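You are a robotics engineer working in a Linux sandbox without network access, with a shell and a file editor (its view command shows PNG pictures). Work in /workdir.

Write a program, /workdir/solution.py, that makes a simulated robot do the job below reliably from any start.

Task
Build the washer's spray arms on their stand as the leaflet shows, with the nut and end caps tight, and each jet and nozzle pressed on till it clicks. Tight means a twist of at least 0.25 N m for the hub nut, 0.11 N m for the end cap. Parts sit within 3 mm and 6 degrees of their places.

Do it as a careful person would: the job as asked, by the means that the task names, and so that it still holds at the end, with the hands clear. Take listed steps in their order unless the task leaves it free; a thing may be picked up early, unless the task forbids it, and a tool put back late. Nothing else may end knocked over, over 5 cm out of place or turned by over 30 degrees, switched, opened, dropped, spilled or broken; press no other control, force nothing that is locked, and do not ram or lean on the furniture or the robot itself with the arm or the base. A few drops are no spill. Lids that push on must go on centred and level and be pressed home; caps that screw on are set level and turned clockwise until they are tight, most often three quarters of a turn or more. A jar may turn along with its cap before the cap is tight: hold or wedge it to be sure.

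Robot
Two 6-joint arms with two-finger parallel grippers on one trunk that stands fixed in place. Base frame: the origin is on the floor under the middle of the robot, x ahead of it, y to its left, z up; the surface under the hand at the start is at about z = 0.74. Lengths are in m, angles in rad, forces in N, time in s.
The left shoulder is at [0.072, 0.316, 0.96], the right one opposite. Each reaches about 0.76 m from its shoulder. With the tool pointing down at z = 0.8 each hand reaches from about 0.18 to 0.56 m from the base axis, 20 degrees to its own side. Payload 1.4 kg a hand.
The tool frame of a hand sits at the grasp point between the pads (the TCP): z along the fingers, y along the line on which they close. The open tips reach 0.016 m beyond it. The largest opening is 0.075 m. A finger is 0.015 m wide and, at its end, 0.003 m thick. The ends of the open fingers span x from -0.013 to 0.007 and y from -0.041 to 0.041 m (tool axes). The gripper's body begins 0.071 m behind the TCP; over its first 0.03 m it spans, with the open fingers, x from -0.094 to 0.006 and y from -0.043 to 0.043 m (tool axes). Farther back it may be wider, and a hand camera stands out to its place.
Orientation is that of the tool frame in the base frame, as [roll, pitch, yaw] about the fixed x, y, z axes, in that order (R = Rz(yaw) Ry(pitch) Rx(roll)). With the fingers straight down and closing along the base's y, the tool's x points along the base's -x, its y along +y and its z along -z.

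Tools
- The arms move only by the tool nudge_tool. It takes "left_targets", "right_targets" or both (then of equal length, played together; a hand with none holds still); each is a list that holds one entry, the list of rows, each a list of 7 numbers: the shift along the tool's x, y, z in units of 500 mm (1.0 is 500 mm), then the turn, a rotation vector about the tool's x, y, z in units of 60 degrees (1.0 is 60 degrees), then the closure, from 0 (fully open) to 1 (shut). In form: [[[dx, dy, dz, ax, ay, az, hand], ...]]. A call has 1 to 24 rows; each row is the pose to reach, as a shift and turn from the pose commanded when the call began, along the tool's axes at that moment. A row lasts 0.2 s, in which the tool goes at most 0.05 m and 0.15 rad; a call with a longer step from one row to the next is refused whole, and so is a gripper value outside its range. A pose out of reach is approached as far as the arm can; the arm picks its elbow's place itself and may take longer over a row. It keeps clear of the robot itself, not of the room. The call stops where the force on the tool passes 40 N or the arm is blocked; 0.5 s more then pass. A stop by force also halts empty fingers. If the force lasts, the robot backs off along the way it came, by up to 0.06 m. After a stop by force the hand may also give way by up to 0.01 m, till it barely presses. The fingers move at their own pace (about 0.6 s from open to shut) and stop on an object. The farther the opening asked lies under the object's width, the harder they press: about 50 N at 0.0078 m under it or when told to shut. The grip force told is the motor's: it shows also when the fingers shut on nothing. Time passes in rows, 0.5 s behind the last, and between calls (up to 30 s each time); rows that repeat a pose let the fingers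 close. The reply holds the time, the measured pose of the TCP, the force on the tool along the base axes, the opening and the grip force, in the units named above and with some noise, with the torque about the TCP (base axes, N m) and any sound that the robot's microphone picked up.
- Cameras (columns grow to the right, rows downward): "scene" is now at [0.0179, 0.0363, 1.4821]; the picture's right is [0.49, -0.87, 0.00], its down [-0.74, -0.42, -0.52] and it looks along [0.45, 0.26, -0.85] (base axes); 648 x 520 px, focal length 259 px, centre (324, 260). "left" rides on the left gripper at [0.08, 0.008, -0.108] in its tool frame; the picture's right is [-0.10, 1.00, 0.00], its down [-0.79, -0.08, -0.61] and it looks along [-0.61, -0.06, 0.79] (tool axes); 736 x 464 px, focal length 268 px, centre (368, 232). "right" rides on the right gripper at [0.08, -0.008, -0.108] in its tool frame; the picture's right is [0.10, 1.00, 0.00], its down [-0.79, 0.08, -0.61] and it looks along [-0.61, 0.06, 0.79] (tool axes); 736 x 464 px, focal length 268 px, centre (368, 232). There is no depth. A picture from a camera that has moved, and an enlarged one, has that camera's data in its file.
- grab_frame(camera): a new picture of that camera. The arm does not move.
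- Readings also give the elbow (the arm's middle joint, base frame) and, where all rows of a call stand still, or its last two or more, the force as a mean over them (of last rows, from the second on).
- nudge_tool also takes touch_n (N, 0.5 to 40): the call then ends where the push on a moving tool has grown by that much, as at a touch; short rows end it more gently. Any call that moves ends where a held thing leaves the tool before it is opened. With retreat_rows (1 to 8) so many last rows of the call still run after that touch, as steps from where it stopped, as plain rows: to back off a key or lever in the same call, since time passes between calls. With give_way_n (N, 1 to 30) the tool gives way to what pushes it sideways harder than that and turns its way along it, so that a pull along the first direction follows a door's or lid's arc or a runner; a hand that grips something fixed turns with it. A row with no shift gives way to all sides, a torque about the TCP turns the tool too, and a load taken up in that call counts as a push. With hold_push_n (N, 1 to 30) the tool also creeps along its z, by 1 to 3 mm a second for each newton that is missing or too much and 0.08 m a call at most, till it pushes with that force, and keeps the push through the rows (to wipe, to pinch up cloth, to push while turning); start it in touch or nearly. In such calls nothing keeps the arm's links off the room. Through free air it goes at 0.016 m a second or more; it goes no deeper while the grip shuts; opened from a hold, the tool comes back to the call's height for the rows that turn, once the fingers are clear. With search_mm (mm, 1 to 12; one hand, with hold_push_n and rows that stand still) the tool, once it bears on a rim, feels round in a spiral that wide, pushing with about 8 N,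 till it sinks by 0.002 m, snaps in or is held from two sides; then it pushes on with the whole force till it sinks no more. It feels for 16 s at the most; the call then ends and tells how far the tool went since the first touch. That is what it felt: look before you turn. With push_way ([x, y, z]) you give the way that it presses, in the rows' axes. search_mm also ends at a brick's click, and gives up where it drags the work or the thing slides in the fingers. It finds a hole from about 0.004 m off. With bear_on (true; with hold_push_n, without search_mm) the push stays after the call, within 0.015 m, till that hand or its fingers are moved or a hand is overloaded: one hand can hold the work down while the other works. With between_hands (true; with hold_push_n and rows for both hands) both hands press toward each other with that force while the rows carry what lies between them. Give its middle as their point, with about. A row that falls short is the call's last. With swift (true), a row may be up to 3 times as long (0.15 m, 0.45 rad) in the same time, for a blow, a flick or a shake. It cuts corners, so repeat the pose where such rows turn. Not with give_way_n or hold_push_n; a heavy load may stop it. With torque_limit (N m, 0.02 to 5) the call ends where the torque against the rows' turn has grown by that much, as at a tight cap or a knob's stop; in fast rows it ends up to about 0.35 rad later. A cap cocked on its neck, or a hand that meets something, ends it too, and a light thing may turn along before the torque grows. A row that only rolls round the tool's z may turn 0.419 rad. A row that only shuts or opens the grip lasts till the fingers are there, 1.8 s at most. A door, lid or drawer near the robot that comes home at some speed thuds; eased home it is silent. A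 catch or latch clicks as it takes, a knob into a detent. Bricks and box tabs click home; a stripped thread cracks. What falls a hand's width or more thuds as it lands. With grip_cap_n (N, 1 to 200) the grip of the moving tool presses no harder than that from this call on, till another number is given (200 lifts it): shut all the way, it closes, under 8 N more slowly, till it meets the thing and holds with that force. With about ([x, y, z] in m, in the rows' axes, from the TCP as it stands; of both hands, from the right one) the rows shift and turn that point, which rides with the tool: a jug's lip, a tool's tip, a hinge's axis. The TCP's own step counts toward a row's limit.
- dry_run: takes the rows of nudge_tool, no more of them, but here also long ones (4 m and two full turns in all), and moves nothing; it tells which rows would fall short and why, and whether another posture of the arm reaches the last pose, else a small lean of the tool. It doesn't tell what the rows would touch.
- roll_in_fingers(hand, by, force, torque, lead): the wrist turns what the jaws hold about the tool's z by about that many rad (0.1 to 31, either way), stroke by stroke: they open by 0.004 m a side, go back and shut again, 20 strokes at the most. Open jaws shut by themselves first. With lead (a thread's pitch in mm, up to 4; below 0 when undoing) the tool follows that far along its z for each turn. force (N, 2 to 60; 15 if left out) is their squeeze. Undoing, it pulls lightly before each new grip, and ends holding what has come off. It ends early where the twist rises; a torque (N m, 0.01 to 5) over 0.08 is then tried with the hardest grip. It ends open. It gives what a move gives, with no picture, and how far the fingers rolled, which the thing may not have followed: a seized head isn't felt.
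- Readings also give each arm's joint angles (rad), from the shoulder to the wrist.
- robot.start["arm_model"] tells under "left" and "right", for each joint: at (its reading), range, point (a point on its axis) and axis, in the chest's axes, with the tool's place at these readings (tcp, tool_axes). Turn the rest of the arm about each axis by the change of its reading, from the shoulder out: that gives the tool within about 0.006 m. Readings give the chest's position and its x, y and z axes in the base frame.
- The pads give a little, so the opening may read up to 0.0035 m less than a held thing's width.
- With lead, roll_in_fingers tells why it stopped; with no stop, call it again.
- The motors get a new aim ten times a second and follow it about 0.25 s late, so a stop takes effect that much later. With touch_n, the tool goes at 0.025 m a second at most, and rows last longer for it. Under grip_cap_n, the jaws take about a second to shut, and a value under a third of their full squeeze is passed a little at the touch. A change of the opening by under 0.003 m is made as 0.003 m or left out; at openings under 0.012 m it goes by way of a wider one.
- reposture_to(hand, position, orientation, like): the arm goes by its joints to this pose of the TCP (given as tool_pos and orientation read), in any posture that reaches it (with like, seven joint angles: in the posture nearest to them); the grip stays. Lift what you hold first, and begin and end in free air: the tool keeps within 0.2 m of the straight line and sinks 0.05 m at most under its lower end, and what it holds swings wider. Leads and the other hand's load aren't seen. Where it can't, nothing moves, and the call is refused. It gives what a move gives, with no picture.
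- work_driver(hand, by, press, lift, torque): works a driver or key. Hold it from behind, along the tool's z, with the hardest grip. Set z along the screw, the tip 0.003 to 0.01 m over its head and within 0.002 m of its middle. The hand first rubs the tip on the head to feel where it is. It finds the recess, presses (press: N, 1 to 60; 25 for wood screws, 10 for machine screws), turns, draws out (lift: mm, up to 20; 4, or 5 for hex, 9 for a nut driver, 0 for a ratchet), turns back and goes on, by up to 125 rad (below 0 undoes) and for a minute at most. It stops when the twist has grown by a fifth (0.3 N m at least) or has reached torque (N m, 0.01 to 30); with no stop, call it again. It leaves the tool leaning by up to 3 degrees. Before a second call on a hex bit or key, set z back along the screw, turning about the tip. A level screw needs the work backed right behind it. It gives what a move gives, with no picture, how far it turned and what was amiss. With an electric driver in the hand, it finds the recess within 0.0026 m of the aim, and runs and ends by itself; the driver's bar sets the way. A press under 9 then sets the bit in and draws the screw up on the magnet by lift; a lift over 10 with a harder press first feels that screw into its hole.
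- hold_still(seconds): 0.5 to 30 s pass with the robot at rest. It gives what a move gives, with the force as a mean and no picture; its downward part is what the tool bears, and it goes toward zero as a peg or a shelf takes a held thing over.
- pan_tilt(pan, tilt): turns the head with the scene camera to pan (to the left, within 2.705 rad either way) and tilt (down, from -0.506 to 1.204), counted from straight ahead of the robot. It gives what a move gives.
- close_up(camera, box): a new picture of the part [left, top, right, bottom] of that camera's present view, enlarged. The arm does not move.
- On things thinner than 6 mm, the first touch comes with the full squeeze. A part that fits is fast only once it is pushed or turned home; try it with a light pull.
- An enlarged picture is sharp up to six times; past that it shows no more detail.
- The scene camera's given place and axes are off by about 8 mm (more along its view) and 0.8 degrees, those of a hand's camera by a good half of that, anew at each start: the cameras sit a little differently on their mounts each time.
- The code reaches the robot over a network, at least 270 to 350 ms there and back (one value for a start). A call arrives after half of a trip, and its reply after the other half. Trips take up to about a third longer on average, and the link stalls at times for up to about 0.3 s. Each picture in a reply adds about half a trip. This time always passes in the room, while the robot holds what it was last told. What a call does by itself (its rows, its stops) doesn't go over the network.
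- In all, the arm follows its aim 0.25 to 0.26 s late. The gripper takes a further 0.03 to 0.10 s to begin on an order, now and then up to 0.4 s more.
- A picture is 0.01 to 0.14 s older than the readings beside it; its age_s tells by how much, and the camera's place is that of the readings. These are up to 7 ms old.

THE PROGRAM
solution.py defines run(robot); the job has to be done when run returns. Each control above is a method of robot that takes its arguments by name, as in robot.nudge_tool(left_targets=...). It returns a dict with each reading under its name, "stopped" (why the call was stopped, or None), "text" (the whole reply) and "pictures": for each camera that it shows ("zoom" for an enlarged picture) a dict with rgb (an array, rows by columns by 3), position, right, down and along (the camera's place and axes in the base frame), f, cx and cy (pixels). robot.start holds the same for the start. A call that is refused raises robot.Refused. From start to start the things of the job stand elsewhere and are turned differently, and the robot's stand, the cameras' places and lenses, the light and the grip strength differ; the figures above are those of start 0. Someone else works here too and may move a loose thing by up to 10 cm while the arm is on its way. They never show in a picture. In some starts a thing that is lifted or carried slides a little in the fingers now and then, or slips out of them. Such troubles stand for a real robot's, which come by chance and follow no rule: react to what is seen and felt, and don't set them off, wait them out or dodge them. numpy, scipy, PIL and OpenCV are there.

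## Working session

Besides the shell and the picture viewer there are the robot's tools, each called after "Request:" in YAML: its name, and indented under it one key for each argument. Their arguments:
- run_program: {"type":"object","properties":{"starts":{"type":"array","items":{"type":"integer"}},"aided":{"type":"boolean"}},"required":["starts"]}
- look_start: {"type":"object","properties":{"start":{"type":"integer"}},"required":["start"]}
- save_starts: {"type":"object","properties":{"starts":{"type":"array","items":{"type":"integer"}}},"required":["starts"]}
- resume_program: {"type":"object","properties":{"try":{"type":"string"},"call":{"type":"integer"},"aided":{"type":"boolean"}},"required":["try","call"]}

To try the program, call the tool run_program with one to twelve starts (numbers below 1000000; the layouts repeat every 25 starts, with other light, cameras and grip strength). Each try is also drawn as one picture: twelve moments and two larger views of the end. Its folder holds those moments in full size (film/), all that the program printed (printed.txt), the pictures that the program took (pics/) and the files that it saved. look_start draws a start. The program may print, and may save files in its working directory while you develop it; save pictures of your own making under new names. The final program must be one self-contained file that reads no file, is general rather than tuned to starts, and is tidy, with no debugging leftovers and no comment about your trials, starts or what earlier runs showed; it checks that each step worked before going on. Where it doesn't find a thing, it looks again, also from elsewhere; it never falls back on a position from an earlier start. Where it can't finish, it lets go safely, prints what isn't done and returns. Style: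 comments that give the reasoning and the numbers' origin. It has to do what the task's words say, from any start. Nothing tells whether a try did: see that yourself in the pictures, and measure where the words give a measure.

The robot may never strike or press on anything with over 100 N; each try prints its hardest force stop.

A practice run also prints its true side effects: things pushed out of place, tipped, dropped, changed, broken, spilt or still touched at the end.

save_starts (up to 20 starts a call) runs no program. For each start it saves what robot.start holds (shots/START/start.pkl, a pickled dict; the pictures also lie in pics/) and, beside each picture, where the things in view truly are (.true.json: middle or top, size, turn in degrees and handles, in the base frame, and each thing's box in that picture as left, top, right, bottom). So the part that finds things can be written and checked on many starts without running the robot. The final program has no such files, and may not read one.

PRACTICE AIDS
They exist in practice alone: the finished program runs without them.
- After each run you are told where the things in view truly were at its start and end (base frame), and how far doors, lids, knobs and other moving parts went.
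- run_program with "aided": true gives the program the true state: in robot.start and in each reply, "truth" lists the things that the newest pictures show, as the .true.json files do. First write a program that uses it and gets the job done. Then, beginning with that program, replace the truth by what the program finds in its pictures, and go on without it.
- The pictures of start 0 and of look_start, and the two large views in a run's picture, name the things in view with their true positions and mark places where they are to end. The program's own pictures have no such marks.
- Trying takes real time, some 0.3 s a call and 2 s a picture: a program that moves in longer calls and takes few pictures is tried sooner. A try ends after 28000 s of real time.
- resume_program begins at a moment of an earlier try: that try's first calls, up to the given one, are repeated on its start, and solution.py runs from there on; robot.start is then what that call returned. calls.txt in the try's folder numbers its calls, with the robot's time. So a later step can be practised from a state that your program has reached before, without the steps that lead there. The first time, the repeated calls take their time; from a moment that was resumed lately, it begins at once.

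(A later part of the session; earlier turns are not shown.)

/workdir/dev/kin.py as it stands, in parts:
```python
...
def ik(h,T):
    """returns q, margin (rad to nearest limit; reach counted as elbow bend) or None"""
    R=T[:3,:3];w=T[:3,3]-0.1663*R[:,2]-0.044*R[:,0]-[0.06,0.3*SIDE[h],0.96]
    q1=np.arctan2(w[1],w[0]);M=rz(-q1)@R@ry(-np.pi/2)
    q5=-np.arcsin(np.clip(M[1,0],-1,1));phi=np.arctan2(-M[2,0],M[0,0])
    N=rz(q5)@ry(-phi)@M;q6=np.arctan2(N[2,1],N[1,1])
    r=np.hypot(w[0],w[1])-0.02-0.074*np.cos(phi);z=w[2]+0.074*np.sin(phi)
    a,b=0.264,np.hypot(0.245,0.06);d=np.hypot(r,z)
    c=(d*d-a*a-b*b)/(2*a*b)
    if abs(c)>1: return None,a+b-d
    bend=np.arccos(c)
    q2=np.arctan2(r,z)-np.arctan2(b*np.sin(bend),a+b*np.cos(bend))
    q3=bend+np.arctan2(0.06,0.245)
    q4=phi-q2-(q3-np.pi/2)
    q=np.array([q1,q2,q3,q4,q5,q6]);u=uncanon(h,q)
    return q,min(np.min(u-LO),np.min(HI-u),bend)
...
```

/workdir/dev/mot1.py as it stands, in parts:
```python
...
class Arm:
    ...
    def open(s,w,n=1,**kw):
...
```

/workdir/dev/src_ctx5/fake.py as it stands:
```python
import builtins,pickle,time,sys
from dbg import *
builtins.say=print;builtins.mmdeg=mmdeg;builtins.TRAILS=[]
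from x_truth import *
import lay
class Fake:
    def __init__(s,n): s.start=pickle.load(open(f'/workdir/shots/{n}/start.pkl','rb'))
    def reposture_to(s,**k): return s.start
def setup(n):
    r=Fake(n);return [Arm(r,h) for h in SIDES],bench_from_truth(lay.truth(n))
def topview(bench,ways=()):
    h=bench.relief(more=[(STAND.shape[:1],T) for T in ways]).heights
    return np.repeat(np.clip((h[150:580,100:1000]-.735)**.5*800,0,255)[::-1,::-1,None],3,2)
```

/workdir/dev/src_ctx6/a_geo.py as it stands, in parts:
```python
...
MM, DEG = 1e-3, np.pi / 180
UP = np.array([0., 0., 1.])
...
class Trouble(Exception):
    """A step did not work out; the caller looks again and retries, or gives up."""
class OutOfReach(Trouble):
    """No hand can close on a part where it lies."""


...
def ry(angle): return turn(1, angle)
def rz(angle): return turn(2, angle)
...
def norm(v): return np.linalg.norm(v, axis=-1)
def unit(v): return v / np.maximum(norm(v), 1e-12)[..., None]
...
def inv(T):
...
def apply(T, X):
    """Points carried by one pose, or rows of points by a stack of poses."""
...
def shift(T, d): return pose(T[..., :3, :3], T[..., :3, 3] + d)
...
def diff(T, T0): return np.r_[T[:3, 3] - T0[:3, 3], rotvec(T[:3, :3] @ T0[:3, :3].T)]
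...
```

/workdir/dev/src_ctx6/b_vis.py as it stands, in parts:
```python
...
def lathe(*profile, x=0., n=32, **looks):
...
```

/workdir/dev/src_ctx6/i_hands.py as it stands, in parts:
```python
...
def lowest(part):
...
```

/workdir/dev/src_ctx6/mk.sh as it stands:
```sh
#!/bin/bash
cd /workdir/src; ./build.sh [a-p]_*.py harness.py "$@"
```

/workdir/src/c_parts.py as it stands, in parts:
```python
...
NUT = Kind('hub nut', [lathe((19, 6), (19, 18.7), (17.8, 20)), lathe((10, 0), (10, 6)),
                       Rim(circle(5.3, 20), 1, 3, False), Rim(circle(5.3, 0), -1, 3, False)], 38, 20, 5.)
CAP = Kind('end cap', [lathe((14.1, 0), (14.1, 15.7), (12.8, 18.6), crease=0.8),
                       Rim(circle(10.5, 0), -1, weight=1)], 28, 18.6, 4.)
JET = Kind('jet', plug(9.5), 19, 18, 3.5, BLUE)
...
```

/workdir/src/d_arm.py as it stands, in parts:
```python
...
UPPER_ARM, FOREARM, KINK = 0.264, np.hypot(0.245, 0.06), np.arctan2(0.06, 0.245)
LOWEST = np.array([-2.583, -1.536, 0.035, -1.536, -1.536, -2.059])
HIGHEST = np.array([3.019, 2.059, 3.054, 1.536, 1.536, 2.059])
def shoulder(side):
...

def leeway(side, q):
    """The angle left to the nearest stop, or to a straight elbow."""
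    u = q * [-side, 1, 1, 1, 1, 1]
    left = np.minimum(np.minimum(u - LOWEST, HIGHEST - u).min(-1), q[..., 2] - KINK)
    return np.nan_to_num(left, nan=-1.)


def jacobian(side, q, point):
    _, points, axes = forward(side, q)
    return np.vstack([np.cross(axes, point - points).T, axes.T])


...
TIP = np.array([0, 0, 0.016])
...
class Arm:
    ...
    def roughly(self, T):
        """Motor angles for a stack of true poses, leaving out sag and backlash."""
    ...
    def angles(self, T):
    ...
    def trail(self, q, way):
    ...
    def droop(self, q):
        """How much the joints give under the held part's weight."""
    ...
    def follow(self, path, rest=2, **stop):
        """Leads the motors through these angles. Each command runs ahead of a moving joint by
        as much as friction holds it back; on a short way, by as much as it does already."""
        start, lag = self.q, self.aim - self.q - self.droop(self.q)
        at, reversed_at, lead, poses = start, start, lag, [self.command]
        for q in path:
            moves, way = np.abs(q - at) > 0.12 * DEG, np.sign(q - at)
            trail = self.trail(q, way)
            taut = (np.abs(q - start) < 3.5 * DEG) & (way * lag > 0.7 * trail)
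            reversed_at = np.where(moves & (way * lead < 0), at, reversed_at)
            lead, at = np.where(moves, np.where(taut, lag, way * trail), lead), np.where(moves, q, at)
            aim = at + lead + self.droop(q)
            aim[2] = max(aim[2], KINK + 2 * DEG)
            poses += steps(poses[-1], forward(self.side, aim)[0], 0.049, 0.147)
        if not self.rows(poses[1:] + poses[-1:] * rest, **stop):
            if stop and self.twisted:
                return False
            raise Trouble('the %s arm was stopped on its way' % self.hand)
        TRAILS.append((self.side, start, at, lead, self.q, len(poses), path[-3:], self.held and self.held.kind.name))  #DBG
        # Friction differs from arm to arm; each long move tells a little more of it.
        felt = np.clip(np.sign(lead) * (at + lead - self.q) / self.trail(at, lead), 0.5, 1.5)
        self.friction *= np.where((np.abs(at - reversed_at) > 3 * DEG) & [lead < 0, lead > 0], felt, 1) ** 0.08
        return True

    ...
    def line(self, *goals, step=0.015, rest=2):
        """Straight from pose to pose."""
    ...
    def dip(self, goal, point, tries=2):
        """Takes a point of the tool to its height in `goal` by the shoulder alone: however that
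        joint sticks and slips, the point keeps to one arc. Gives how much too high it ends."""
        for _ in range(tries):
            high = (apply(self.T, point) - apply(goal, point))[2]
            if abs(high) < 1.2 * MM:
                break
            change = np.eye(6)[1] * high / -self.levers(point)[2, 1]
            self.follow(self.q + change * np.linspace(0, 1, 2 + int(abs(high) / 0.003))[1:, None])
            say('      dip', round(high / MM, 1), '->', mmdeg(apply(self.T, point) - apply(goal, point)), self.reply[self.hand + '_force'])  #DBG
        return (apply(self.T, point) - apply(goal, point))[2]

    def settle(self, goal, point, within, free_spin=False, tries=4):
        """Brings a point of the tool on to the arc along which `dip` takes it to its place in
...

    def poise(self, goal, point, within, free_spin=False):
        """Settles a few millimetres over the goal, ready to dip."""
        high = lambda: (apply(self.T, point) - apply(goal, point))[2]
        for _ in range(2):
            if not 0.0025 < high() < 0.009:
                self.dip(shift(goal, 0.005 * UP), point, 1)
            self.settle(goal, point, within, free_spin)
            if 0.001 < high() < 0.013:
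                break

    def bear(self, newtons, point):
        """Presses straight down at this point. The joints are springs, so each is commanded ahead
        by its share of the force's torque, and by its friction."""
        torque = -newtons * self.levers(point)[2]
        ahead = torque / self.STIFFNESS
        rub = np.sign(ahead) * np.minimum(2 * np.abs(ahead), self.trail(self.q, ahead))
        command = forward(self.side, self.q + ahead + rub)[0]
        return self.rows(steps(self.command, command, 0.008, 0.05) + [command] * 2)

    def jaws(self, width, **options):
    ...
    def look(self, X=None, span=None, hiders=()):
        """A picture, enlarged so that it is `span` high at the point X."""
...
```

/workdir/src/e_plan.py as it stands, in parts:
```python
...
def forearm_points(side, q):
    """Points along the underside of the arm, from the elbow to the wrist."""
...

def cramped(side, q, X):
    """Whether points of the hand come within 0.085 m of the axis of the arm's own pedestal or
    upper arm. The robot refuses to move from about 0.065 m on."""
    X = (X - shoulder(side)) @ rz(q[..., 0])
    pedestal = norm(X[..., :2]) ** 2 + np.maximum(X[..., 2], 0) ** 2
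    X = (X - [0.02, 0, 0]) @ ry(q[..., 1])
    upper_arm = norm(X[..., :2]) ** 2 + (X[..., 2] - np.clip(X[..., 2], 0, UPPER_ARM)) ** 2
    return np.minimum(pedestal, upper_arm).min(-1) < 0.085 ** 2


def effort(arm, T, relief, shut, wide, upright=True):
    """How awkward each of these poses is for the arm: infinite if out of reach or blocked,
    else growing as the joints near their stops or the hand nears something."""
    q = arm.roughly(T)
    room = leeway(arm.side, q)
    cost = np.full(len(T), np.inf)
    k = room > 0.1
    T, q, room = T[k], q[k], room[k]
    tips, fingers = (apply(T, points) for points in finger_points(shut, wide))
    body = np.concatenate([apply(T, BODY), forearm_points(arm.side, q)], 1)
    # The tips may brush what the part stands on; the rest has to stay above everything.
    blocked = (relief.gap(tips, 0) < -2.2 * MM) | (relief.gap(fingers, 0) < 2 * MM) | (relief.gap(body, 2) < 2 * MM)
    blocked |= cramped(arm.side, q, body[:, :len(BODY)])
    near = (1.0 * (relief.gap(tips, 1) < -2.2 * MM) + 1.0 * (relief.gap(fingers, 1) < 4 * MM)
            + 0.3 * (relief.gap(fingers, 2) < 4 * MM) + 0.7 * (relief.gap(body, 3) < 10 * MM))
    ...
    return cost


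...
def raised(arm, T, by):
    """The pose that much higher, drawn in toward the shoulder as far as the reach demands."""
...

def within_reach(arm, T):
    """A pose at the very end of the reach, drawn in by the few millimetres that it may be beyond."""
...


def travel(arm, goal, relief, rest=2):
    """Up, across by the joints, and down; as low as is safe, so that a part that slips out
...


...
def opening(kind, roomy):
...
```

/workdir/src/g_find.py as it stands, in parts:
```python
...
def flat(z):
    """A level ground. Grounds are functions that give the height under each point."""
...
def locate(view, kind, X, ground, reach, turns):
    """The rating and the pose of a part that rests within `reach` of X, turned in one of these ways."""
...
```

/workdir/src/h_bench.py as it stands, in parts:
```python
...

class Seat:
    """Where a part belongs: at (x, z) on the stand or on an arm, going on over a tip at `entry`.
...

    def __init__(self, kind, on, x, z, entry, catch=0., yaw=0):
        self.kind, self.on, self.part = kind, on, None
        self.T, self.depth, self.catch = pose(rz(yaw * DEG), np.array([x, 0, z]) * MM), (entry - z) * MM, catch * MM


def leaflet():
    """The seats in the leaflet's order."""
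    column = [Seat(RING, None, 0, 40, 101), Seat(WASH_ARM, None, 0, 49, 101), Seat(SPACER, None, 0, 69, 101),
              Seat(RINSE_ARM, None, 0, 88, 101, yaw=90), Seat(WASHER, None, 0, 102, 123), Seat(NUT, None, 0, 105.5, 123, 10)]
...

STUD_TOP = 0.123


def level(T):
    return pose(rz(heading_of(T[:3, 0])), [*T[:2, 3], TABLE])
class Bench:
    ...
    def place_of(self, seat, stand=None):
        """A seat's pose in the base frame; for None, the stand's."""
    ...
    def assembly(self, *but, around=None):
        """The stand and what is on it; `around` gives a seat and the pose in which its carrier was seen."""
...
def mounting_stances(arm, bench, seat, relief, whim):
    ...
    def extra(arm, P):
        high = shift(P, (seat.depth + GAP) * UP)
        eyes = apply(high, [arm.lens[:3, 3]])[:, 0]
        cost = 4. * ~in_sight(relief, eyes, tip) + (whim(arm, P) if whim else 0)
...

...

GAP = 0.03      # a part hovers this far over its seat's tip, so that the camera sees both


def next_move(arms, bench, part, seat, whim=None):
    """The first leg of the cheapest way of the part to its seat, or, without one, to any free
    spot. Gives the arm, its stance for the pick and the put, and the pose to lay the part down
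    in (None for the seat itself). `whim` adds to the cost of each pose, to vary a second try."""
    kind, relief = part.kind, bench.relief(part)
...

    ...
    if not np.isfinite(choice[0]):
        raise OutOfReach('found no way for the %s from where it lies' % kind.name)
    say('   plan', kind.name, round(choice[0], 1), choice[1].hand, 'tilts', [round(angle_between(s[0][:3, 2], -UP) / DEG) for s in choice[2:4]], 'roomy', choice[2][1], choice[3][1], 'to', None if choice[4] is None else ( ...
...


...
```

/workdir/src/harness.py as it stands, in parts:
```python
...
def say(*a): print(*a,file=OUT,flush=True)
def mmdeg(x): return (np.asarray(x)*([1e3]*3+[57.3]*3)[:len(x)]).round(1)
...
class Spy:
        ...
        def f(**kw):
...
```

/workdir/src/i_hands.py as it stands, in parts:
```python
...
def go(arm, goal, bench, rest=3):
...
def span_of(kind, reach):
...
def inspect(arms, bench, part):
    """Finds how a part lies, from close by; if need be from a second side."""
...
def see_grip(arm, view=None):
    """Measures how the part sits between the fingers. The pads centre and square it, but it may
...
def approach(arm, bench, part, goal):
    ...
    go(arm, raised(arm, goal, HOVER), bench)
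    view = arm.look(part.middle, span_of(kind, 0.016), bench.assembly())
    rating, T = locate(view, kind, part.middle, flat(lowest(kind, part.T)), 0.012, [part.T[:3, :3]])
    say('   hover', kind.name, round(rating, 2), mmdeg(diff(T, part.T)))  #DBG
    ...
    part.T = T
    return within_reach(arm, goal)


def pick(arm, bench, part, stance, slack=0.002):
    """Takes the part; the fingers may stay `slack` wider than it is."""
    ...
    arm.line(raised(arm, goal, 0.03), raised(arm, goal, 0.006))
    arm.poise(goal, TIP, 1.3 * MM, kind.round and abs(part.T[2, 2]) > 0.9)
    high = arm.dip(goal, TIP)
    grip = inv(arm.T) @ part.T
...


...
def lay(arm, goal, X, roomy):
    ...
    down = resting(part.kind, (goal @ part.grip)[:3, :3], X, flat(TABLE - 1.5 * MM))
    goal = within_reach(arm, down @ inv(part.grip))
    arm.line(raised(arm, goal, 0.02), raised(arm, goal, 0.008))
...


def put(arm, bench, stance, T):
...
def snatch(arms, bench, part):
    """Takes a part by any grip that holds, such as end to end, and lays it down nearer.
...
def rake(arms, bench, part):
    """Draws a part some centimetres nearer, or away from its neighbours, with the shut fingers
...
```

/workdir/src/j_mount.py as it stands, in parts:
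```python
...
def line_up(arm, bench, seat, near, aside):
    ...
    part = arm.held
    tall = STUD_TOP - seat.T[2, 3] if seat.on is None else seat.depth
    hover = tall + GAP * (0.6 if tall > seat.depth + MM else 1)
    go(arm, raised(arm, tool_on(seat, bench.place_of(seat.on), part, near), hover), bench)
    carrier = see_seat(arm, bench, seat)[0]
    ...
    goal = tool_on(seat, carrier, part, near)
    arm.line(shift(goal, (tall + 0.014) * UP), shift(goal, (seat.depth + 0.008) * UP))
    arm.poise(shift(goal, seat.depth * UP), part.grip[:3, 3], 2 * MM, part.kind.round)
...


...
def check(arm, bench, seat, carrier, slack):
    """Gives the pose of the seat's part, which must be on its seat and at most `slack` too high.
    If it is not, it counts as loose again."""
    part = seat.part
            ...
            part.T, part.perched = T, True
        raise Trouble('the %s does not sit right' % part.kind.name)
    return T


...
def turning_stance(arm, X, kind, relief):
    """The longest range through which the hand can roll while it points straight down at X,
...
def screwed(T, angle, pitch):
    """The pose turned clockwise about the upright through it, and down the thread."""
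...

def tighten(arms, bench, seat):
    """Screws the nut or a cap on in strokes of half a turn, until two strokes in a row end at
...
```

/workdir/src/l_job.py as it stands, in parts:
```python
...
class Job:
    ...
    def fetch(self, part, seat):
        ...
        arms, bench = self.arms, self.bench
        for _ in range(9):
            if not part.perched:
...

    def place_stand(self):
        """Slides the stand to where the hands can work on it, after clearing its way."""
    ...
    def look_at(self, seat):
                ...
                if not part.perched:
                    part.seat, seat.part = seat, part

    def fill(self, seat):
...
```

```bash
cd /workdir/src; cat > ed.py <<'E'
def sub(f,a,b,n=1):
    s=open(f).read();assert s.count(a)>=1,(f,a);assert n==0 or s.count(a)==n,(f,a,s.count(a));open(f,'w').write(s.replace(a,b))
def between(f,a,b,new):
    s=open(f).read();i=s.index(a);j=s.index(b,i) if b else len(s);open(f,'w').write(s[:i]+new+s[j:])
E
python - <<'E'
from ed import *
sub('c_parts.py',"lathe((14.1, 0), (14.1, 15.7), (12.8, 18.6), crease=0.8)","lathe((14.5, 0), (14.5, 15.5), (13.2, 18), crease=0.8)")
sub('c_parts.py',"28, 18.6, 4.)","28, 18, 4.)")
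between('d_arm.py','def leeway','def jacobian','''def leeway(side, q):
    """The angle left to the nearest stop. An elbow that is nearly straight has little reach left
    for its angle, so there 40 mm of reach count as 1 rad."""
    u = q * [-side, 1, 1, 1, 1, 1]
    left = np.minimum(np.minimum(u - LOWEST, HIGHEST - u).min(-1), 1.6 * (q[..., 2] - KINK) ** 2)
    return np.nan_to_num(left, nan=-1.)


''')
sub('d_arm.py','''        as much as friction holds it back; on a short way, by as much as it does already."""
        start, lag = self.q, self.aim - self.q - self.droop(self.q)
        at, reversed_at, lead, poses = start, start, lag, [self.command]''','''        as much as friction holds it back; on a short way, by as much as it does already. A joint
        that is to stand still is slackened, or it would slip while the others move."""
        start, lag = self.q, self.aim - self.q - self.droop(self.q)
        lead = np.clip(lag, -0.35 * self.trail(start, -1), 0.35 * self.trail(start, 1))
        at, reversed_at, poses = start, start, [self.command]''')
sub('d_arm.py','''        for _ in range(tries):
            high = (apply(self.T, point) - apply(goal, point))[2]
            if abs(high) < 1.2 * MM:''','''        for again in range(tries):
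            high = (apply(self.T, point) - apply(goal, point))[2]
            if (high if again else abs(high)) < 1.2 * MM:''')
between('d_arm.py','    def poise','    def bear','''    def poise(self, goal, point, within, free_spin=False, least=0.001):
        """Settles at least so high over the goal, and near enough to dip."""
        high = lambda: (apply(self.T, point) - apply(goal, point))[2]
        for _ in range(2):
            if not least + 0.001 < high() < 0.012:
                self.dip(shift(goal, 0.006 * UP), point, 1)
            self.settle(goal, point, within, free_spin)
            if least < high() < 0.016:
                break

''')
between('e_plan.py','def cramped','def effort','''def cramped(side, q, hand):
    """Whether points of the hand come within 0.085 m of the axis of the arm's own pedestal or
    upper arm (the robot refuses from about 0.065 m on), or hand or forearm near the other arm."""
    X = (hand - shoulder(side)) @ rz(q[..., 0])
    pedestal = norm(X[..., :2]) ** 2 + np.maximum(X[..., 2], 0) ** 2
    X = (X - [0.02, 0, 0]) @ ry(q[..., 1])
    upper_arm = norm(X[..., :2]) ** 2 + (X[..., 2] - np.clip(X[..., 2], 0, UPPER_ARM)) ** 2
    other = np.concatenate([hand, forearm_points(side, q)], -2) - shoulder(-side)
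    return (np.minimum(pedestal, upper_arm).min(-1) < 0.085 ** 2) | (norm(other[..., :2]).min(-1) < 0.16)


''')
between('e_plan.py','def within_reach','def travel','''def within_reach(arm, T, give):
    """A pose at the very end of the reach, drawn in by at most `give` if it is beyond."""
    options = shift(T, np.arange(0, give, MM)[:, None] * unit((shoulder(arm.side) - T[:3, 3]) * [1, 1, 0]))
    inside = leeway(arm.side, arm.roughly(options)) > 0.06
    if not inside.any():
        raise OutOfReach('the place is beyond the reach of the %s arm' % arm.hand)
    return options[np.argmax(inside)]


''')
sub('i_hands.py',"return within_reach(arm, goal)","return within_reach(arm, goal, 0.003)")
sub('i_hands.py',"goal = within_reach(arm, down @ inv(part.grip))","goal = within_reach(arm, down @ inv(part.grip), 0.015)")
sub('i_hands.py','''span_of(kind, 0.016), bench.assembly())
    rating, T = locate(view, kind, part.middle, flat(lowest(kind, part.T)), 0.012,''','''span_of(kind, 0.022), bench.assembly())
    rating, T = locate(view, kind, part.middle, flat(lowest(kind, part.T)), 0.018,''')
sub('i_hands.py',"kind.round and abs(part.T[2, 2]) > 0.9)\n    high = arm.dip(goal, TIP)","kind.round and abs(part.T[2, 2]) > 0.9, -0.002)\n    high = arm.dip(goal, TIP)")
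sub('h_bench.py','''(entry - z) * MM, catch * MM
''','''(entry - z) * MM, catch * MM
        self.turned = 0.        # how far its part has been screwed on
        # The part has to pass the stud's top on its way, and hovers so that the camera sees both.
        self.tall = STUD_TOP - z * MM if on is None else self.depth
        self.hover = self.tall + (0.018 if self.tall > self.depth + MM else 0.03)
''')
sub('h_bench.py','''STUD_TOP = 0.123


''','')
sub('h_bench.py','''class Seat:''','''STUD_TOP = 0.123


class Seat:''')
sub('h_bench.py','''        high = shift(P, (seat.depth + GAP) * UP)
''','''        # The seat may turn out to be 10 mm farther off than it seems now.
        high = shift(P, seat.hover * UP + 0.01 * unit((T[:3, 3] - shoulder(arm.side)) * [1, 1, 0]))
''')
sub('h_bench.py','''GAP = 0.03      # a part hovers this far over its seat's tip, so that the camera sees both


''','')
sub('j_mount.py','''    tall = STUD_TOP - seat.T[2, 3] if seat.on is None else seat.depth
    hover = tall + GAP * (0.6 if tall > seat.depth + MM else 1)
''','')
sub('j_mount.py',"near), hover), bench)","near), seat.hover), bench)")
sub('j_mount.py',"(tall + 0.014)","(seat.tall + 0.014)")
sub('j_mount.py',"part.seat, seat.part = seat, part\n","part.seat, seat.part, seat.turned = seat, part, 0.\n")
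between('j_mount.py','def tighten',None,'''def stroke(arm, kind, goal, angle, pitch, **stop):
    """Takes the part anew, half the angle back from the pose `goal`, and turns it through that
    angle. Gives how far it went, and whether it went all the way."""
    def arc(T, a, b, pitch):
        return [arm.angles(screwed(T, x, pitch)) for x in np.linspace(a, b, int(abs(b - a) / 0.14) + 2)[1:]]

    start = screwed(goal, -angle / 2, 0)
    arm.follow(arc(goal, -diff(arm.T, goal)[5], -angle / 2, 0))
    arm.dip(start, TIP, 1)
    arm.settle(start, TIP, 1.5 * MM, True)
    arm.jaws(0)
    if not -0.004 < arm.width - kind.width < 0.002:
        raise Trouble('the fingers missed the %s' % kind.name)
    start = arm.T
    free = arm.follow(arc(start, 0, angle, pitch), 1, **stop)
    went = angle / 2 - diff(arm.T, screwed(start, angle / 2, 0))[5]
    say('      stroke', round(went / DEG), free, mmdeg(arm.T[:3, 3] - goal[:3, 3]), arm.reply[arm.hand + '_force'], arm.reply[arm.hand + '_torque'], arm.width)  #DBG
    arm.jaws(opening(kind, True))
    return went, free


def tighten(arms, bench, seat):
    """Screws the nut or a cap on in strokes of half a turn, until two strokes in a row end at
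    a twist well above the one that counts as tight. The turns tell whether it is home then."""
    kind = seat.kind
    pitch, twist, bite = (1.6 * MM, 0.4, 8 * MM) if kind is NUT else (2 * MM, 0.25, 5 * MM)
    X, relief = apply(bench.place_of(seat), [0, 0, seat.catch + bite]), bench.relief(seat.part)
    room, goal, arm = max(((*turning_stance(arm, X, kind, relief), arm) for arm in arms), key=lambda t: t[0])
    angle, stops = min(room - 0.15, 3.1), 0
    say('   tighten', arm.hand, round(room / DEG))  #DBG
    if angle < 0.5:
        raise Trouble('no hand can turn the %s' % kind.name)
    arm.jaws(opening(kind, True))
    go(arm, raised(arm, goal, 0.045), bench)
    T, high = check(arm, bench, seat, None, seat.depth + 0.004)
    goal = shift(goal, apply(T, [0, 0, bite]) - X)
    sunk = lambda: seat.turned / (2 * np.pi) * pitch
    home = shift(goal, min(sunk() - seat.catch, 0) * UP)
    now = lambda: shift(home, max(seat.catch - sunk(), 0) * UP)
    arm.line(shift(goal, 0.02 * UP), shift(goal, 0.002 * UP))
    while stops < 2:
        if sunk() > seat.catch + 0.008:
            seat.turned = 0.
            raise Trouble('the %s does not get tight' % kind.name)
        went, free = stroke(arm, kind, now(), angle, pitch, torque_limit=twist)
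        seat.turned += went
        stops = 0 if free else stops + 1 if went < 0.6 else 1
    # Tight long before the thread's end, it is cocked: then it is undone, to be started anew.
    cocked = sunk() < 0.8 * seat.catch and high > 0.003
    say('   tight', round(seat.turned / 2 / np.pi, 2), 'turns')  #DBG
    while cocked and seat.turned > 0:
        seat.turned += stroke(arm, kind, now(), -angle, pitch)[0]
    arm.line(raised(arm, arm.T, 0.04), rest=1)
    if cocked:
        seat.turned = 0.
        raise Trouble('the %s stuck before it was home' % kind.name)
''')
sub('j_mount.py','''Gives the pose of the seat's part, which must be on its seat and at most `slack` too high.
    If it is not, it counts as loose again."""''','''Gives the pose of the seat's part and how much too high it sits. If that is more than
    `slack`, or it is not on its seat, it counts as loose again."""''')
sub('j_mount.py','''does not sit right' % part.kind.name)
    return T
''','''does not sit right' % part.kind.name)
    return T, off[2]
''')
between('l_job.py','        for _ in range(9):','    def place_stand','''        known = part.perched
        for _ in range(10):
            if not known:
                inspect(arms, bench, part)
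            try:
                known = self.take(part, seat)
''' if 0 else '''        known = part.perched
        for _ in range(10):
            if not known:
                inspect(arms, bench, part)
            way, known = next_move(arms, bench, part, seat, self.whim), False
            try:
                if way is None:
                    if not (part.kind.round and snatch(arms, bench, part)):
                        rake(arms, bench, part)
                    continue
                arm, take, give, T = way
                pick(arm, bench, part, take)
            except OutOfReach:
                # The last look found it farther off; the way is planned anew from that look.
                known = True
                continue
            see_grip(arm)
            if T is None:
                return arm, give
            put(arm, bench, give, T)
            if seat is None:
                return
        raise Trouble('the %s does not come to lie right' % part.kind.name)

''')
sub('h_bench.py',"raise OutOfReach('found no way for the %s from where it lies' % kind.name)","return None")
sub('h_bench.py','''in (None for the seat itself). `whim` adds to the cost of each pose, to vary a second try."""''','''in (None for the seat itself), or None if there is no way. `whim` adds to the cost of each
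    pose, to vary a second try."""''')
sub('i_hands.py',"goal = within_reach(arm, down @ inv(part.grip), 0.015)","goal = within_reach(arm, down @ inv(part.grip), 0.02)")
sub('a_geo.py','"""No hand can close on a part where it lies."""','"""The hand cannot get as far as planned."""')
E
grep -n "GAP\|OutOfReach" [a-p]_*.py; cat t5.py
```

```text
a_geo.py:17:class OutOfReach(Trouble):
e_plan.py:124:        raise OutOfReach('the place is beyond the reach of the %s arm' % arm.hand)
l_job.py:75:            except OutOfReach:
from fake import *
builtins.say=lambda *a:None
ims=[]
for n in map(int,sys.argv[1:]):
    arms,b=setup(n);snap(b);t0=time.time()
    arm,grip,way=plan_stand(arms,b);out=[str(way[-1][:2,3].round(2))+' %d'%(heading_of(way[-1][:3,0])/DEG%180),'WAY:'+','.join(p.kind.name[:4] for p in b.loose() if in_the_way(p,way))]
    ims.append(topview(b,way[[4,8]]));b.stand.T=way[-1]
    for s in b.seats:
        L=b.loose(s.kind)
        if not L: continue
        p=min(L,key=lambda p:norm(p.middle-b.place_of(s)[:3,3]));txt=s.kind.name[:2]+':'
        for k in range(6):
            try: arm,pk,pt,T=next_move(arms,b,p,s)
            except Trouble as e: txt+='!!(%.3f)'%min(norm((p.middle-shoulder(sd))[:2]) for sd in(1,-1));break
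            txt+='%s%d '%(arm.hand[0],round(angle_between(pt[0][:3,2],-UP)/DEG))
            if T is None: break
            p.T=T
        p.seat=s;s.part=p;out.append(txt.strip())
    print(n,round(time.time()-t0),' '.join(out),flush=True)
if len(ims)>1: mont(ims,'/workdir/pics/t5_%s.png'%sys.argv[1],cols=4,scale=.45)
```

```bash
cd /workdir/src; python - <<'E'
from ed import *
sub('t5.py',"except Trouble as e:","except TypeError as e:")
E
./mk.sh y_run.py; python lint.py; (OMP_NUM_THREADS=1 python t5.py 0 1 2 3 4 5 6 7 8 9 > /tmp/a.txt 2>&1 &  OMP_NUM_THREADS=1 python t5.py 10 11 12 13 14 15 16 17 18 19 > /tmp/b.txt 2>&1; wait); cat /tmp/a.txt /tmp/b.txt
```

```text
twice []
Traceback (most recent call last):
  File "/workdir/src/t5.py", line 5, in <module>
    arms,b=setup(n);snap(b);t0=time.time()
                    ~~~~^^^
  File "/workdir/src/fake.py", line 21, in snap
    else: p.T=shift(p.T,max(0,TABLE-lowest(p))*UP)
                                    ~~~~~~^^^
TypeError: lowest() missing 1 required positional argument: 'T'
Traceback (most recent call last):
  File "/workdir/src/t5.py", line 5, in <module>
    arms,b=setup(n);snap(b);t0=time.time()
                    ~~~~^^^
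  File "/workdir/src/fake.py", line 21, in snap
    else: p.T=shift(p.T,max(0,TABLE-lowest(p))*UP)
                                    ~~~~~~^^^
TypeError: lowest() missing 1 required positional argument: 'T'
```

```bash
cd /workdir/src; sed -i 's/lowest(p))/lowest(p.kind,p.T))/' fake.py; (OMP_NUM_THREADS=1 python t5.py 0 1 2 3 4 5 6 7 8 9 > /tmp/a.txt 2>&1 &  OMP_NUM_THREADS=1 python t5.py 10 11 12 13 14 15 16 17 18 19 > /tmp/b.txt 2>&1; wait); cat /tmp/a.txt /tmp/b.txt
```

```text
0 2 [0.36 0.21] 108 WAY: be:!!(0.709) wa:l10 sp:r35 ri:l30 th:r35 hu:l10 en:l5 en:l10 je:l10 je:l5 je:l20 je:l20 no:l25 no:l30 no:l5 no:!!(0.649)
1 5 [0.36 0.07] 103 WAY: be:l15 wa:l10 sp:r40 ri:r10 th:r10 hu:r10 en:l15 en:l5 je:l10 je:l5 je:l35 l50 l0 je:l35 no:l35 l50 l20 no:r20 no:r20 no:r30
2 4 [0.36 0.1 ] 99 WAY:nozz,hub  be:l40 wa:l10 sp:r40 ri:r15 th:r15 hu:l15 en:l10 en:l0 je:l5 je:l10 je:l25 je:l40 no:!!(0.422) no:r25 no:r20 no:r50 r50 r20
3 2 [0.37 0.11] 86 WAY: be:l50 l5 wa:l15 sp:r20 ri:r25 th:r20 hu:r20 en:l5 en:l5 je:l10 je:l5 je:l25 je:l25 no:r35 no:l20 no:r20 no:r40
4 2 [0.35 0.11] 42 WAY: be:l50 l5 wa:l10 sp:r35 ri:r35 l10 th:r15 hu:r15 en:l10 en:l10 je:l10 je:l0 je:l0 je:l20 no:r20 no:r20 no:r20 no:!!(0.695)
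5 2 [0.36 0.14] 21 WAY: be:l15 wa:l10 sp:r25 ri:l15 th:r25 hu:l10 en:l10 en:l5 je:l5 je:l5 je:l15 je:l50 l5 no:l20 no:r30 no:r20 no:r20
6 2 [0.35 0.43] 135 WAY:hub  be:l5 wa:l5 sp:l50 l5 ri:l10 th:l20 hu:!!(0.266) en:!!(0.844) no:l20 no:l20 no:l20 no:l50 l20
7 2 [ 0.35 -0.19] 66 WAY: be:l30 wa:r30 sp:r35 ri:r10 th:r10 hu:r10 en:r25 en:l10 je:r20 je:r25 je:r20 je:l40 no:r20 no:r20 no:r20 no:r40
8 3 [ 0.34 -0.16] 54 WAY: be:l40 wa:l30 r5 sp:r40 ri:r10 th:r10 hu:r10 en:l10 r5 en:l15 je:l30 je:l25 je:l5 je:!!(0.676) no:r20 no:r20 no:r20 no:!!(0.705)
9 4 [0.35 0.2 ] 110 WAY: be:l40 wa:l10 sp:r30 ri:l25 th:r35 hu:l15 en:l5 en:l10 je:l20 je:l5 je:l15 je:l35 r35 l20 no:l20 no:l35 no:r20 no:r20
10 4 [0.35 0.19] 37 WAY: be:l40 wa:l10 sp:r55 l5 ri:l35 th:r30 hu:l10 en:l5 en:l10 je:l20 je:l25 je:l5 je:l35 l50 l20 no:l30 no:r25 no:r35 no:r40
11 2 [0.34 0.11] 117 WAY: be:l15 wa:l10 sp:r15 ri:r15 th:r15 hu:r15 en:l10 en:l5 je:l5 je:l0 je:l20 je:l30 no:l20 no:r25 no:r20 no:r40
12 4 [ 0.35 -0.16] 125 WAY: be:l40 wa:l25 sp:r30 ri:r10 th:r10 hu:r10 en:r25 en:l10 je:r25 je:r35 je:l35 l50 l20 je:l30 no:r20 no:r20 no:r20 no:r50 r20
13 2 [ 0.37 -0.21] 135 WAY: be:l35 wa:r30 sp:r50 r5 ri:r10 th:r15 hu:r10 en:r35 en:l10 je:r20 je:r25 je:l20 je:!!(0.690) no:r20 no:r20 no:r20 no:!!(0.727)
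14 2 [0.35 0.14] 20 WAY: be:l50 l5 wa:l10 sp:r55 l10 ri:r25 th:r20 hu:r20 en:l5 en:l10 je:l10 je:l20 je:l5 je:!!(0.710) no:r20 no:r20 no:r30 no:r35
15 3 [0.35 0.12] 51 WAY: be:l40 wa:l10 sp:r55 l10 ri:r35 l10 th:r15 hu:r20 en:l10 en:l10 je:l20 je:l5 je:l5 je:l20 no:r20 no:r20 no:r20 no:r25
16 5 [0.35 0.12] 49 WAY: be:l30 wa:l10 sp:r20 ri:r35 l10 th:r20 hu:l5 en:l10 en:l10 je:l20 je:l0 je:l5 je:l15 r35 l15 no:r20 no:r20 no:r35 r20 no:r30
17 3 [0.35 0.15] 41 WAY: be:l20 wa:l10 sp:r55 l10 ri:r35 l10 th:r25 hu:l10 en:l5 en:l10 je:l5 je:l15 je:l5 je:l20 no:r20 no:r20 no:r25 no:r30
18 3 [0.35 0.08] 49 WAY: be:l15 wa:l10 sp:r50 r10 ri:r30 l10 th:r10 hu:r10 en:l5 en:l10 je:l0 je:l10 je:l10 je:l40 no:r20 no:r20 no:r20 no:r25
19 2 [0.35 0.11] 49 WAY: be:l20 wa:l10 sp:r20 ri:r35 l10 th:r15 hu:l10 en:l5 en:l10 je:l20 je:l20 je:l15 je:l30 no:r20 no:r20 no:r20 no:r40
```

Request:
run_program:
  starts: [0,6,8,13]
  aided: true

```text
start 0: the program ran to its end; ended at 2094 s after 1040 calls; force stops 0; side effects: none; picture: runs/030_start0/film.png
truly, at the start (base frame, m): arm stand middle [0.564, 0.246, 0.802], turned -66.0 degrees; bearing ring middle [0.684, 0.632, 0.751], turned 154.0 degrees; wash arm middle [0.545, 0.44, 0.772], turned 0.0 degrees; arm spacer middle [0.619, -0.202, 0.757], turned -57.0 degrees; rinse arm middle [0.56, 0.019, 0.761], turned -160.0 degrees; thrust washer middle [0.505, -0.15, 0.76], turned -90.0 degrees; hub nut middle [0.349, -0.016, 0.75], turned -38.0 degrees; end cap middle [0.238, 0.489, 0.75], turned 28.0 degrees; end cap middle [0.475, 0.57, 0.757], turned -90.0 degrees; wash jet middle [0.23, 0.557, 0.749], turned -111.0 degrees; wash jet middle [0.47, 0.505, 0.757], turned -90.0 degrees; wash jet middle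 [0.522, 0.392, 0.749], turned -176.0 degrees; wash jet middle [0.516, 0.585, 0.757], turned 127.0 degrees; rinse nozzle middle [0.251, -0.136, 0.749], turned 10.0 degrees; rinse nozzle middle [0.487, -0.088, 0.757], turned 125.0 degrees; rinse nozzle middle [0.52, -0.105, 0.757], turned -124.0 degrees
truly, at the end (base frame, m): arm stand middle [0.368, 0.203, 0.802], turned -86.0 degrees; bearing ring middle [0.366, 0.203, 0.784], turned 60.0 degrees; wash arm middle [0.368, 0.203, 0.804], turned -89.0 degrees; rinse arm middle [0.368, 0.203, 0.838], turned 1.0 degrees; hub nut middle [0.368, 0.203, 0.855], turned -115.0 degrees; end cap middle [0.364, 0.355, 0.818], turned -16.0 degrees; end cap middle [0.371, 0.051, 0.818], turned 131.0 degrees; wash jet middle [0.365, 0.301, 0.818], turned -124.0 degrees; wash jet middle [0.369, 0.151, 0.818], turned -123.0 degrees; wash jet middle [0.37, 0.105, 0.818], turned 110.0 degrees; wash jet middle [0.366, 0.255, 0.818], turned 2.0 degrees; rinse nozzle middle [0.306, 0.202, 0.851], turned 134.0 degrees; rinse nozzle middle [0.486, 0.205, 0.851], turned 156.0 degrees; rinse nozzle middle [0.43, 0.204, 0.851], turned -157.0 degrees; rinse nozzle middle [0.25, 0.201, 0.851], turned 80.0 degrees
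Setback: the rinse arm is no longer in the fingers
Setback: found no end cap
Setback: the end cap has been moved
Setback: found no jet
done

start 6: the program ran to its end; ended at 281 s after 125 calls; force stops 0; side effects: none; picture: runs/030_start6/film.png
truly, at the start (base frame, m): arm stand middle [0.388, 0.434, 0.802], turned 140.0 degrees; bearing ring middle [0.18, 0.854, 0.752], turned -86.0 degrees; wash arm middle [0.216, 0.626, 0.772], turned 45.0 degrees; arm spacer middle [0.671, 0.159, 0.756], turned -132.0 degrees; rinse arm middle [0.541, 0.301, 0.768], turned 45.0 degrees; thrust washer middle [0.605, 0.18, 0.76], turned -45.0 degrees; hub nut middle [0.392, 0.137, 0.75], turned -94.0 degrees; end cap middle [0.024, 0.645, 0.757], turned 91.0 degrees; end cap middle [0.074, 0.668, 0.757], turned -45.0 degrees; wash jet middle [0.02, 0.541, 0.751], turned 55.0 degrees; wash jet middle [0.117, 0.619, 0.757], turned -45.0 degrees; wash jet middle [0.193, 0.691, 0.757], turned 76.0 degrees; wash jet middle [0.105, 0.749, 0.757], turned 33.0 degrees; rinse nozzle middle [0.426, 0.175, 0.757], turned 148.0 degrees; rinse nozzle middle [0.53, 0.205, 0.757], turned -45.0 degrees; rinse nozzle middle [0.561, 0.239, 0.757], turned 64.0 degrees
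truly, at the end (base frame, m): arm stand middle [0.388, 0.434, 0.802], turned 140.0 degrees; bearing ring middle [0.18, 0.854, 0.752], turned -86.0 degrees; wash arm middle [0.216, 0.626, 0.772], turned 45.0 degrees; arm spacer middle [0.671, 0.159, 0.756], turned -132.0 degrees; rinse arm middle [0.541, 0.301, 0.768], turned 45.0 degrees; thrust washer middle [0.605, 0.18, 0.76], turned -45.0 degrees; hub nut middle [0.392, 0.137, 0.75], turned -94.0 degrees; end cap middle [0.024, 0.645, 0.757], turned 91.0 degrees; end cap middle [0.074, 0.668, 0.757], turned -45.0 degrees; wash jet middle [0.02, 0.541, 0.751], turned 55.0 degrees; wash jet middle [0.117, 0.619, 0.757], turned -45.0 degrees; wash jet middle [0.193, 0.691, 0.757], turned 76.0 degrees; wash jet middle [0.105, 0.749, 0.757], turned 33.0 degrees; rinse nozzle middle [0.426, 0.175, 0.757], turned 148.0 degrees; rinse nozzle middle [0.53, 0.205, 0.757], turned -45.0 degrees; rinse nozzle middle [0.561, 0.239, 0.757], turned 64.0 degrees
Setback: the right arm was stopped on its way
Setback: the right arm was stopped on its way
Setback: the right arm was stopped on its way
Not done: too many setbacks 0

start 8: the program ran to its end; ended at 2104 s after 1079 calls; force stops 0; side effects: none; picture: runs/030_start8/film.png
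truly, at the start (base frame, m): arm stand middle [0.513, -0.08, 0.802], turned -150.0 degrees; bearing ring middle [0.662, 0.191, 0.752], turned 64.0 degrees; wash arm middle [0.55, 0.117, 0.772], turned 177.0 degrees; arm spacer middle [0.708, -0.39, 0.757], turned -94.0 degrees; rinse arm middle [0.545, -0.332, 0.768], turned 0.0 degrees; thrust washer middle [0.506, -0.462, 0.76], turned -90.0 degrees; hub nut middle [0.383, -0.472, 0.758], turned -12.0 degrees; end cap middle [0.41, 0.27, 0.757], turned -90.0 degrees; end cap middle [0.475, 0.27, 0.757], turned -90.0 degrees; wash jet middle [0.358, 0.256, 0.752], turned 31.0 degrees; wash jet middle [0.47, 0.205, 0.757], turned -90.0 degrees; wash jet middle [0.53, 0.205, 0.757], turned -90.0 degrees; wash jet middle [0.732, 0.287, 0.752], turned -21.0 degrees; rinse nozzle middle [0.363, -0.323, 0.749], turned -52.0 degrees; rinse nozzle middle [0.486, -0.378, 0.757], turned -87.0 degrees; rinse nozzle middle [0.551, -0.418, 0.757], turned -14.0 degrees
truly, at the end (base frame, m): arm stand middle [0.35, -0.15, 0.802], turned -119.0 degrees; bearing ring middle [0.352, -0.15, 0.784], turned 52.0 degrees; wash arm middle [0.351, -0.15, 0.804], turned -120.0 degrees; arm spacer middle [0.351, -0.151, 0.818], turned 9.0 degrees; rinse arm middle [0.351, -0.15, 0.838], turned -31.0 degrees; thrust washer middle [0.35, -0.15, 0.843], turned -49.0 degrees; hub nut middle [0.35, -0.15, 0.855], turned -54.0 degrees; end cap middle [0.274, -0.281, 0.818], turned 12.0 degrees; end cap middle [0.428, -0.019, 0.818], turned -134.0 degrees; wash jet middle [0.377, -0.105, 0.818], turned 92.0 degrees; wash jet middle [0.301, -0.234, 0.818], turned 176.0 degrees; wash jet middle [0.324, -0.195, 0.818], turned -115.0 degrees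; wash jet middle [0.4, -0.065, 0.818], turned 118.0 degrees; rinse nozzle middle [0.452, -0.211, 0.851], turned -40.0 degrees; rinse nozzle middle [0.404, -0.182, 0.851], turned 10.0 degrees; rinse nozzle middle [0.298, -0.118, 0.851], turned -16.0 degrees
Setback: no free way for the left arm
Setback: no free way for the left arm
Setback: no free way for the left arm
Setback: no free way for the left arm
Setback: the end cap does not go on
Setback: the jet is not where it was
done

start 13: the program ran to its end; ended at 1945 s after 1010 calls; force stops 0; side effects: none; picture: runs/030_start13/film.png
truly, at the start (base frame, m): arm stand middle [0.51, -0.185, 0.802], turned 125.0 degrees; bearing ring middle [0.546, 0.227, 0.752], turned 123.0 degrees; wash arm middle [0.545, 0.04, 0.772], turned 0.0 degrees; arm spacer middle [0.709, -0.524, 0.757], turned -9.0 degrees; rinse arm middle [0.545, -0.42, 0.768], turned 0.0 degrees; thrust washer middle [0.505, -0.55, 0.76], turned -90.0 degrees; hub nut middle [0.326, -0.535, 0.75], turned -149.0 degrees; end cap middle [0.41, 0.17, 0.757], turned -90.0 degrees; end cap middle [0.475, 0.17, 0.757], turned -90.0 degrees; wash jet middle [0.42, -0.034, 0.749], turned 54.0 degrees; wash jet middle [0.47, 0.105, 0.757], turned -90.0 degrees; wash jet middle [0.53, 0.105, 0.757], turned -90.0 degrees; wash jet middle [0.732, 0.144, 0.752], turned 152.0 degrees; rinse nozzle middle [0.496, -0.486, 0.757], turned -30.0 degrees; rinse nozzle middle [0.571, -0.508, 0.757], turned -20.0 degrees; rinse nozzle middle [0.697, -0.642, 0.749], turned 169.0 degrees
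truly, at the end (base frame, m): arm stand middle [0.36, -0.201, 0.802], turned 136.0 degrees; bearing ring middle [0.361, -0.202, 0.784], turned 67.0 degrees; wash arm middle [0.36, -0.201, 0.804], turned -46.0 degrees; arm spacer middle [0.359, -0.203, 0.818], turned 14.0 degrees; rinse arm middle [0.36, -0.201, 0.838], turned 43.0 degrees; hub nut middle [0.36, -0.201, 0.855], turned 170.0 degrees; end cap middle [0.254, -0.092, 0.818], turned -67.0 degrees; end cap middle [0.466, -0.31, 0.818], turned 126.0 degrees; wash jet middle [0.429, -0.272, 0.818], turned -42.0 degrees; wash jet middle [0.397, -0.239, 0.818], turned -68.0 degrees; wash jet middle [0.324, -0.164, 0.818], turned -117.0 degrees; wash jet middle [0.859, 0.335, 0.75], turned -120.0 degrees; rinse nozzle middle [0.496, -0.486, 0.757], turned -30.0 degrees; rinse nozzle middle [0.571, -0.508, 0.757], turned -20.0 degrees; rinse nozzle middle [0.697, -0.642, 0.749], turned 169.0 degrees
Setback: the bearing ring is not where it was
Setback: the fingers missed the bearing ring
Setback: the spacer is not where it was
Setback: the end cap does not go on
Setback: the end cap does not go on
Setback: the stand is not where it was
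Setback: the fingers missed the jet
Setback: no hand can get at the jet
Setback: no hand can get at the jet
Setback: no hand can get at the jet
Setback: no hand can get at the jet
Setback: no hand can get at the jet
Setback: no hand can get at the jet
ne 2302, in work
    self.persist(self.fill, seat)
    ~~~~~~~~~~~~^^^^^^^^^^^^^^^^^
  File "solution.py", line 2186, in persist
    say('SETBACK', trouble, [(f.name, f.lineno) for f in traceback.extract_tb(trouble.__traceback__)][1:]); checkpoint(self, 'setback')  #DBG
                                                                                                            ~~~~~~~~~~^^^^^^^^^^^^^^^^^
  File "solution.py", line 2352, in checkpoint
    if STATE['setbacks']>12: raise RuntimeError('dev limit')
                             ^^^^^^^^^^^^^^^^^^^^^^^^^^^^^^^
RuntimeError: dev limit
```

```bash
cat > /workdir/src/f.sh <<'E'
#!/bin/bash
# f.sh run start lines [extra exclusions]
sed -n $3p /workdir/runs/$1_start$2/out.txt | sed 's/  */ /g' | grep -v "locate\|cand \|flat \|True \[\|found \|torque_limit\|board ${4:+\|$4}" | cut -c1-${W:-170}
E
cat > /workdir/src/s.sh <<'E'
#!/bin/bash
cd /workdir/runs; for d in $1_start*; do echo "== $d"; grep -n "SETBACK\|REFUSED\|NOT ON\|stopped\|out of reach\| rake \|thud\|Error" $d/out.txt | grep -v "torque" | sed 's/  */ /g; s/[(]\(.[a-z_]*.\), [0-9]*[)]/\1/g' | tr -d "'" | cut -c1-${W:-200}; done
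E
chmod +x /workdir/src/*.sh; cd /workdir/src; ./s.sh 030
```

```text
== 030_start0
317:SETBACK the rinse arm is no longer in the fingers [fill, fetch, see_grip]
505: NOT ON 0
613:SETBACK found no end cap [fill]
713:SETBACK the end cap has been moved [fill, fetch, pick, approach]
883:SETBACK found no jet [fill]
1090: NOT ON 0
== 030_start13
156:SETBACK the bearing ring is not where it was [fill, fetch, inspect]
271:SETBACK the fingers missed the bearing ring [fill, fetch, pick]
441: rake -0.6 right [-47.2 16.4 0. ] tilt 54 [ 0.4485 0.8938 -0. ]
449: rake -0.7 right [-47.3 16.1 0. ] tilt 54 [ 0.4435 0.8963 -0. ]
457:SETBACK the spacer is not where it was [fill, fetch, inspect]
671: NOT ON 0
749: NOT ON 0
760: NOT ON 1
771: NOT ON 2
772:SETBACK the end cap does not go on [fill, mount]
845: NOT ON 0
859: NOT ON 1
872: NOT ON 2
873:SETBACK the end cap does not go on [fill, mount]
982:SETBACK the stand is not where it was [fill, mount, line_up, see_seat]
1177:SETBACK the fingers missed the jet [fill, fetch, snatch, pick]
1206:SETBACK no hand can get at the jet [fill, fetch, rake]
1235:SETBACK no hand can get at the jet [fill, fetch, rake]
1264:SETBACK no hand can get at the jet [fill, fetch, rake]
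1293:SETBACK no hand can get at the jet [fill, fetch, rake]
1322:SETBACK no hand can get at the jet [fill, fetch, rake]
1351:SETBACK no hand can get at the jet [fill, fetch, rake]
1377: say(SETBACK, trouble, [(f.name, f.lineno) for f in traceback.extract_tb(trouble.__traceback__)][1:]); checkpoint(self, setback) #DBG
1380: if STATE[setbacks]>12: raise RuntimeError(dev limit)
1382:RuntimeError: dev limit
== 030_start6
121: [57 nudge_tool 130s] {} ["right hand out of reach, approached as far as the arm can: row 8 (row 8: the arm would meet the robots body; short by 0.016 m and 0.017 rad)"]
122:SETBACK the right arm was stopped on its way [calibrate, calibrate, travel, follow]
229: [89 nudge_tool 201s] {} ["right hand out of reach, approached as far as the arm can: row 8 (row 8: the arm would meet the robots body; short by 0.016 m and 0.017 rad)"]
230:SETBACK the right arm was stopped on its way [calibrate, calibrate, travel, follow]
337: [121 nudge_tool 271s] {} ["right hand out of reach, approached as far as the arm can: row 8 (row 8: the arm would meet the robots body; short by 0.014 m and 0.017 rad)"]
338:SETBACK the right arm was stopped on its way [calibrate, calibrate, travel, follow]
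== 030_start8
203:SETBACK no free way for the left arm [fill, mount, line_up, go, travel]
206:SETBACK no free way for the left arm [recover, free_hands, set_down, go, travel]
209:SETBACK no free way for the left arm [recover, free_hands, set_down, go, travel]
212:SETBACK no free way for the left arm [recover, free_hands, set_down, go, travel]
517: NOT ON 0
529: NOT ON 1
539: NOT ON 2
540:SETBACK the end cap does not go on [fill, mount]
799: NOT ON 0
817: NOT ON 1
841:SETBACK the jet is not where it was [fill, fetch, inspect]
```

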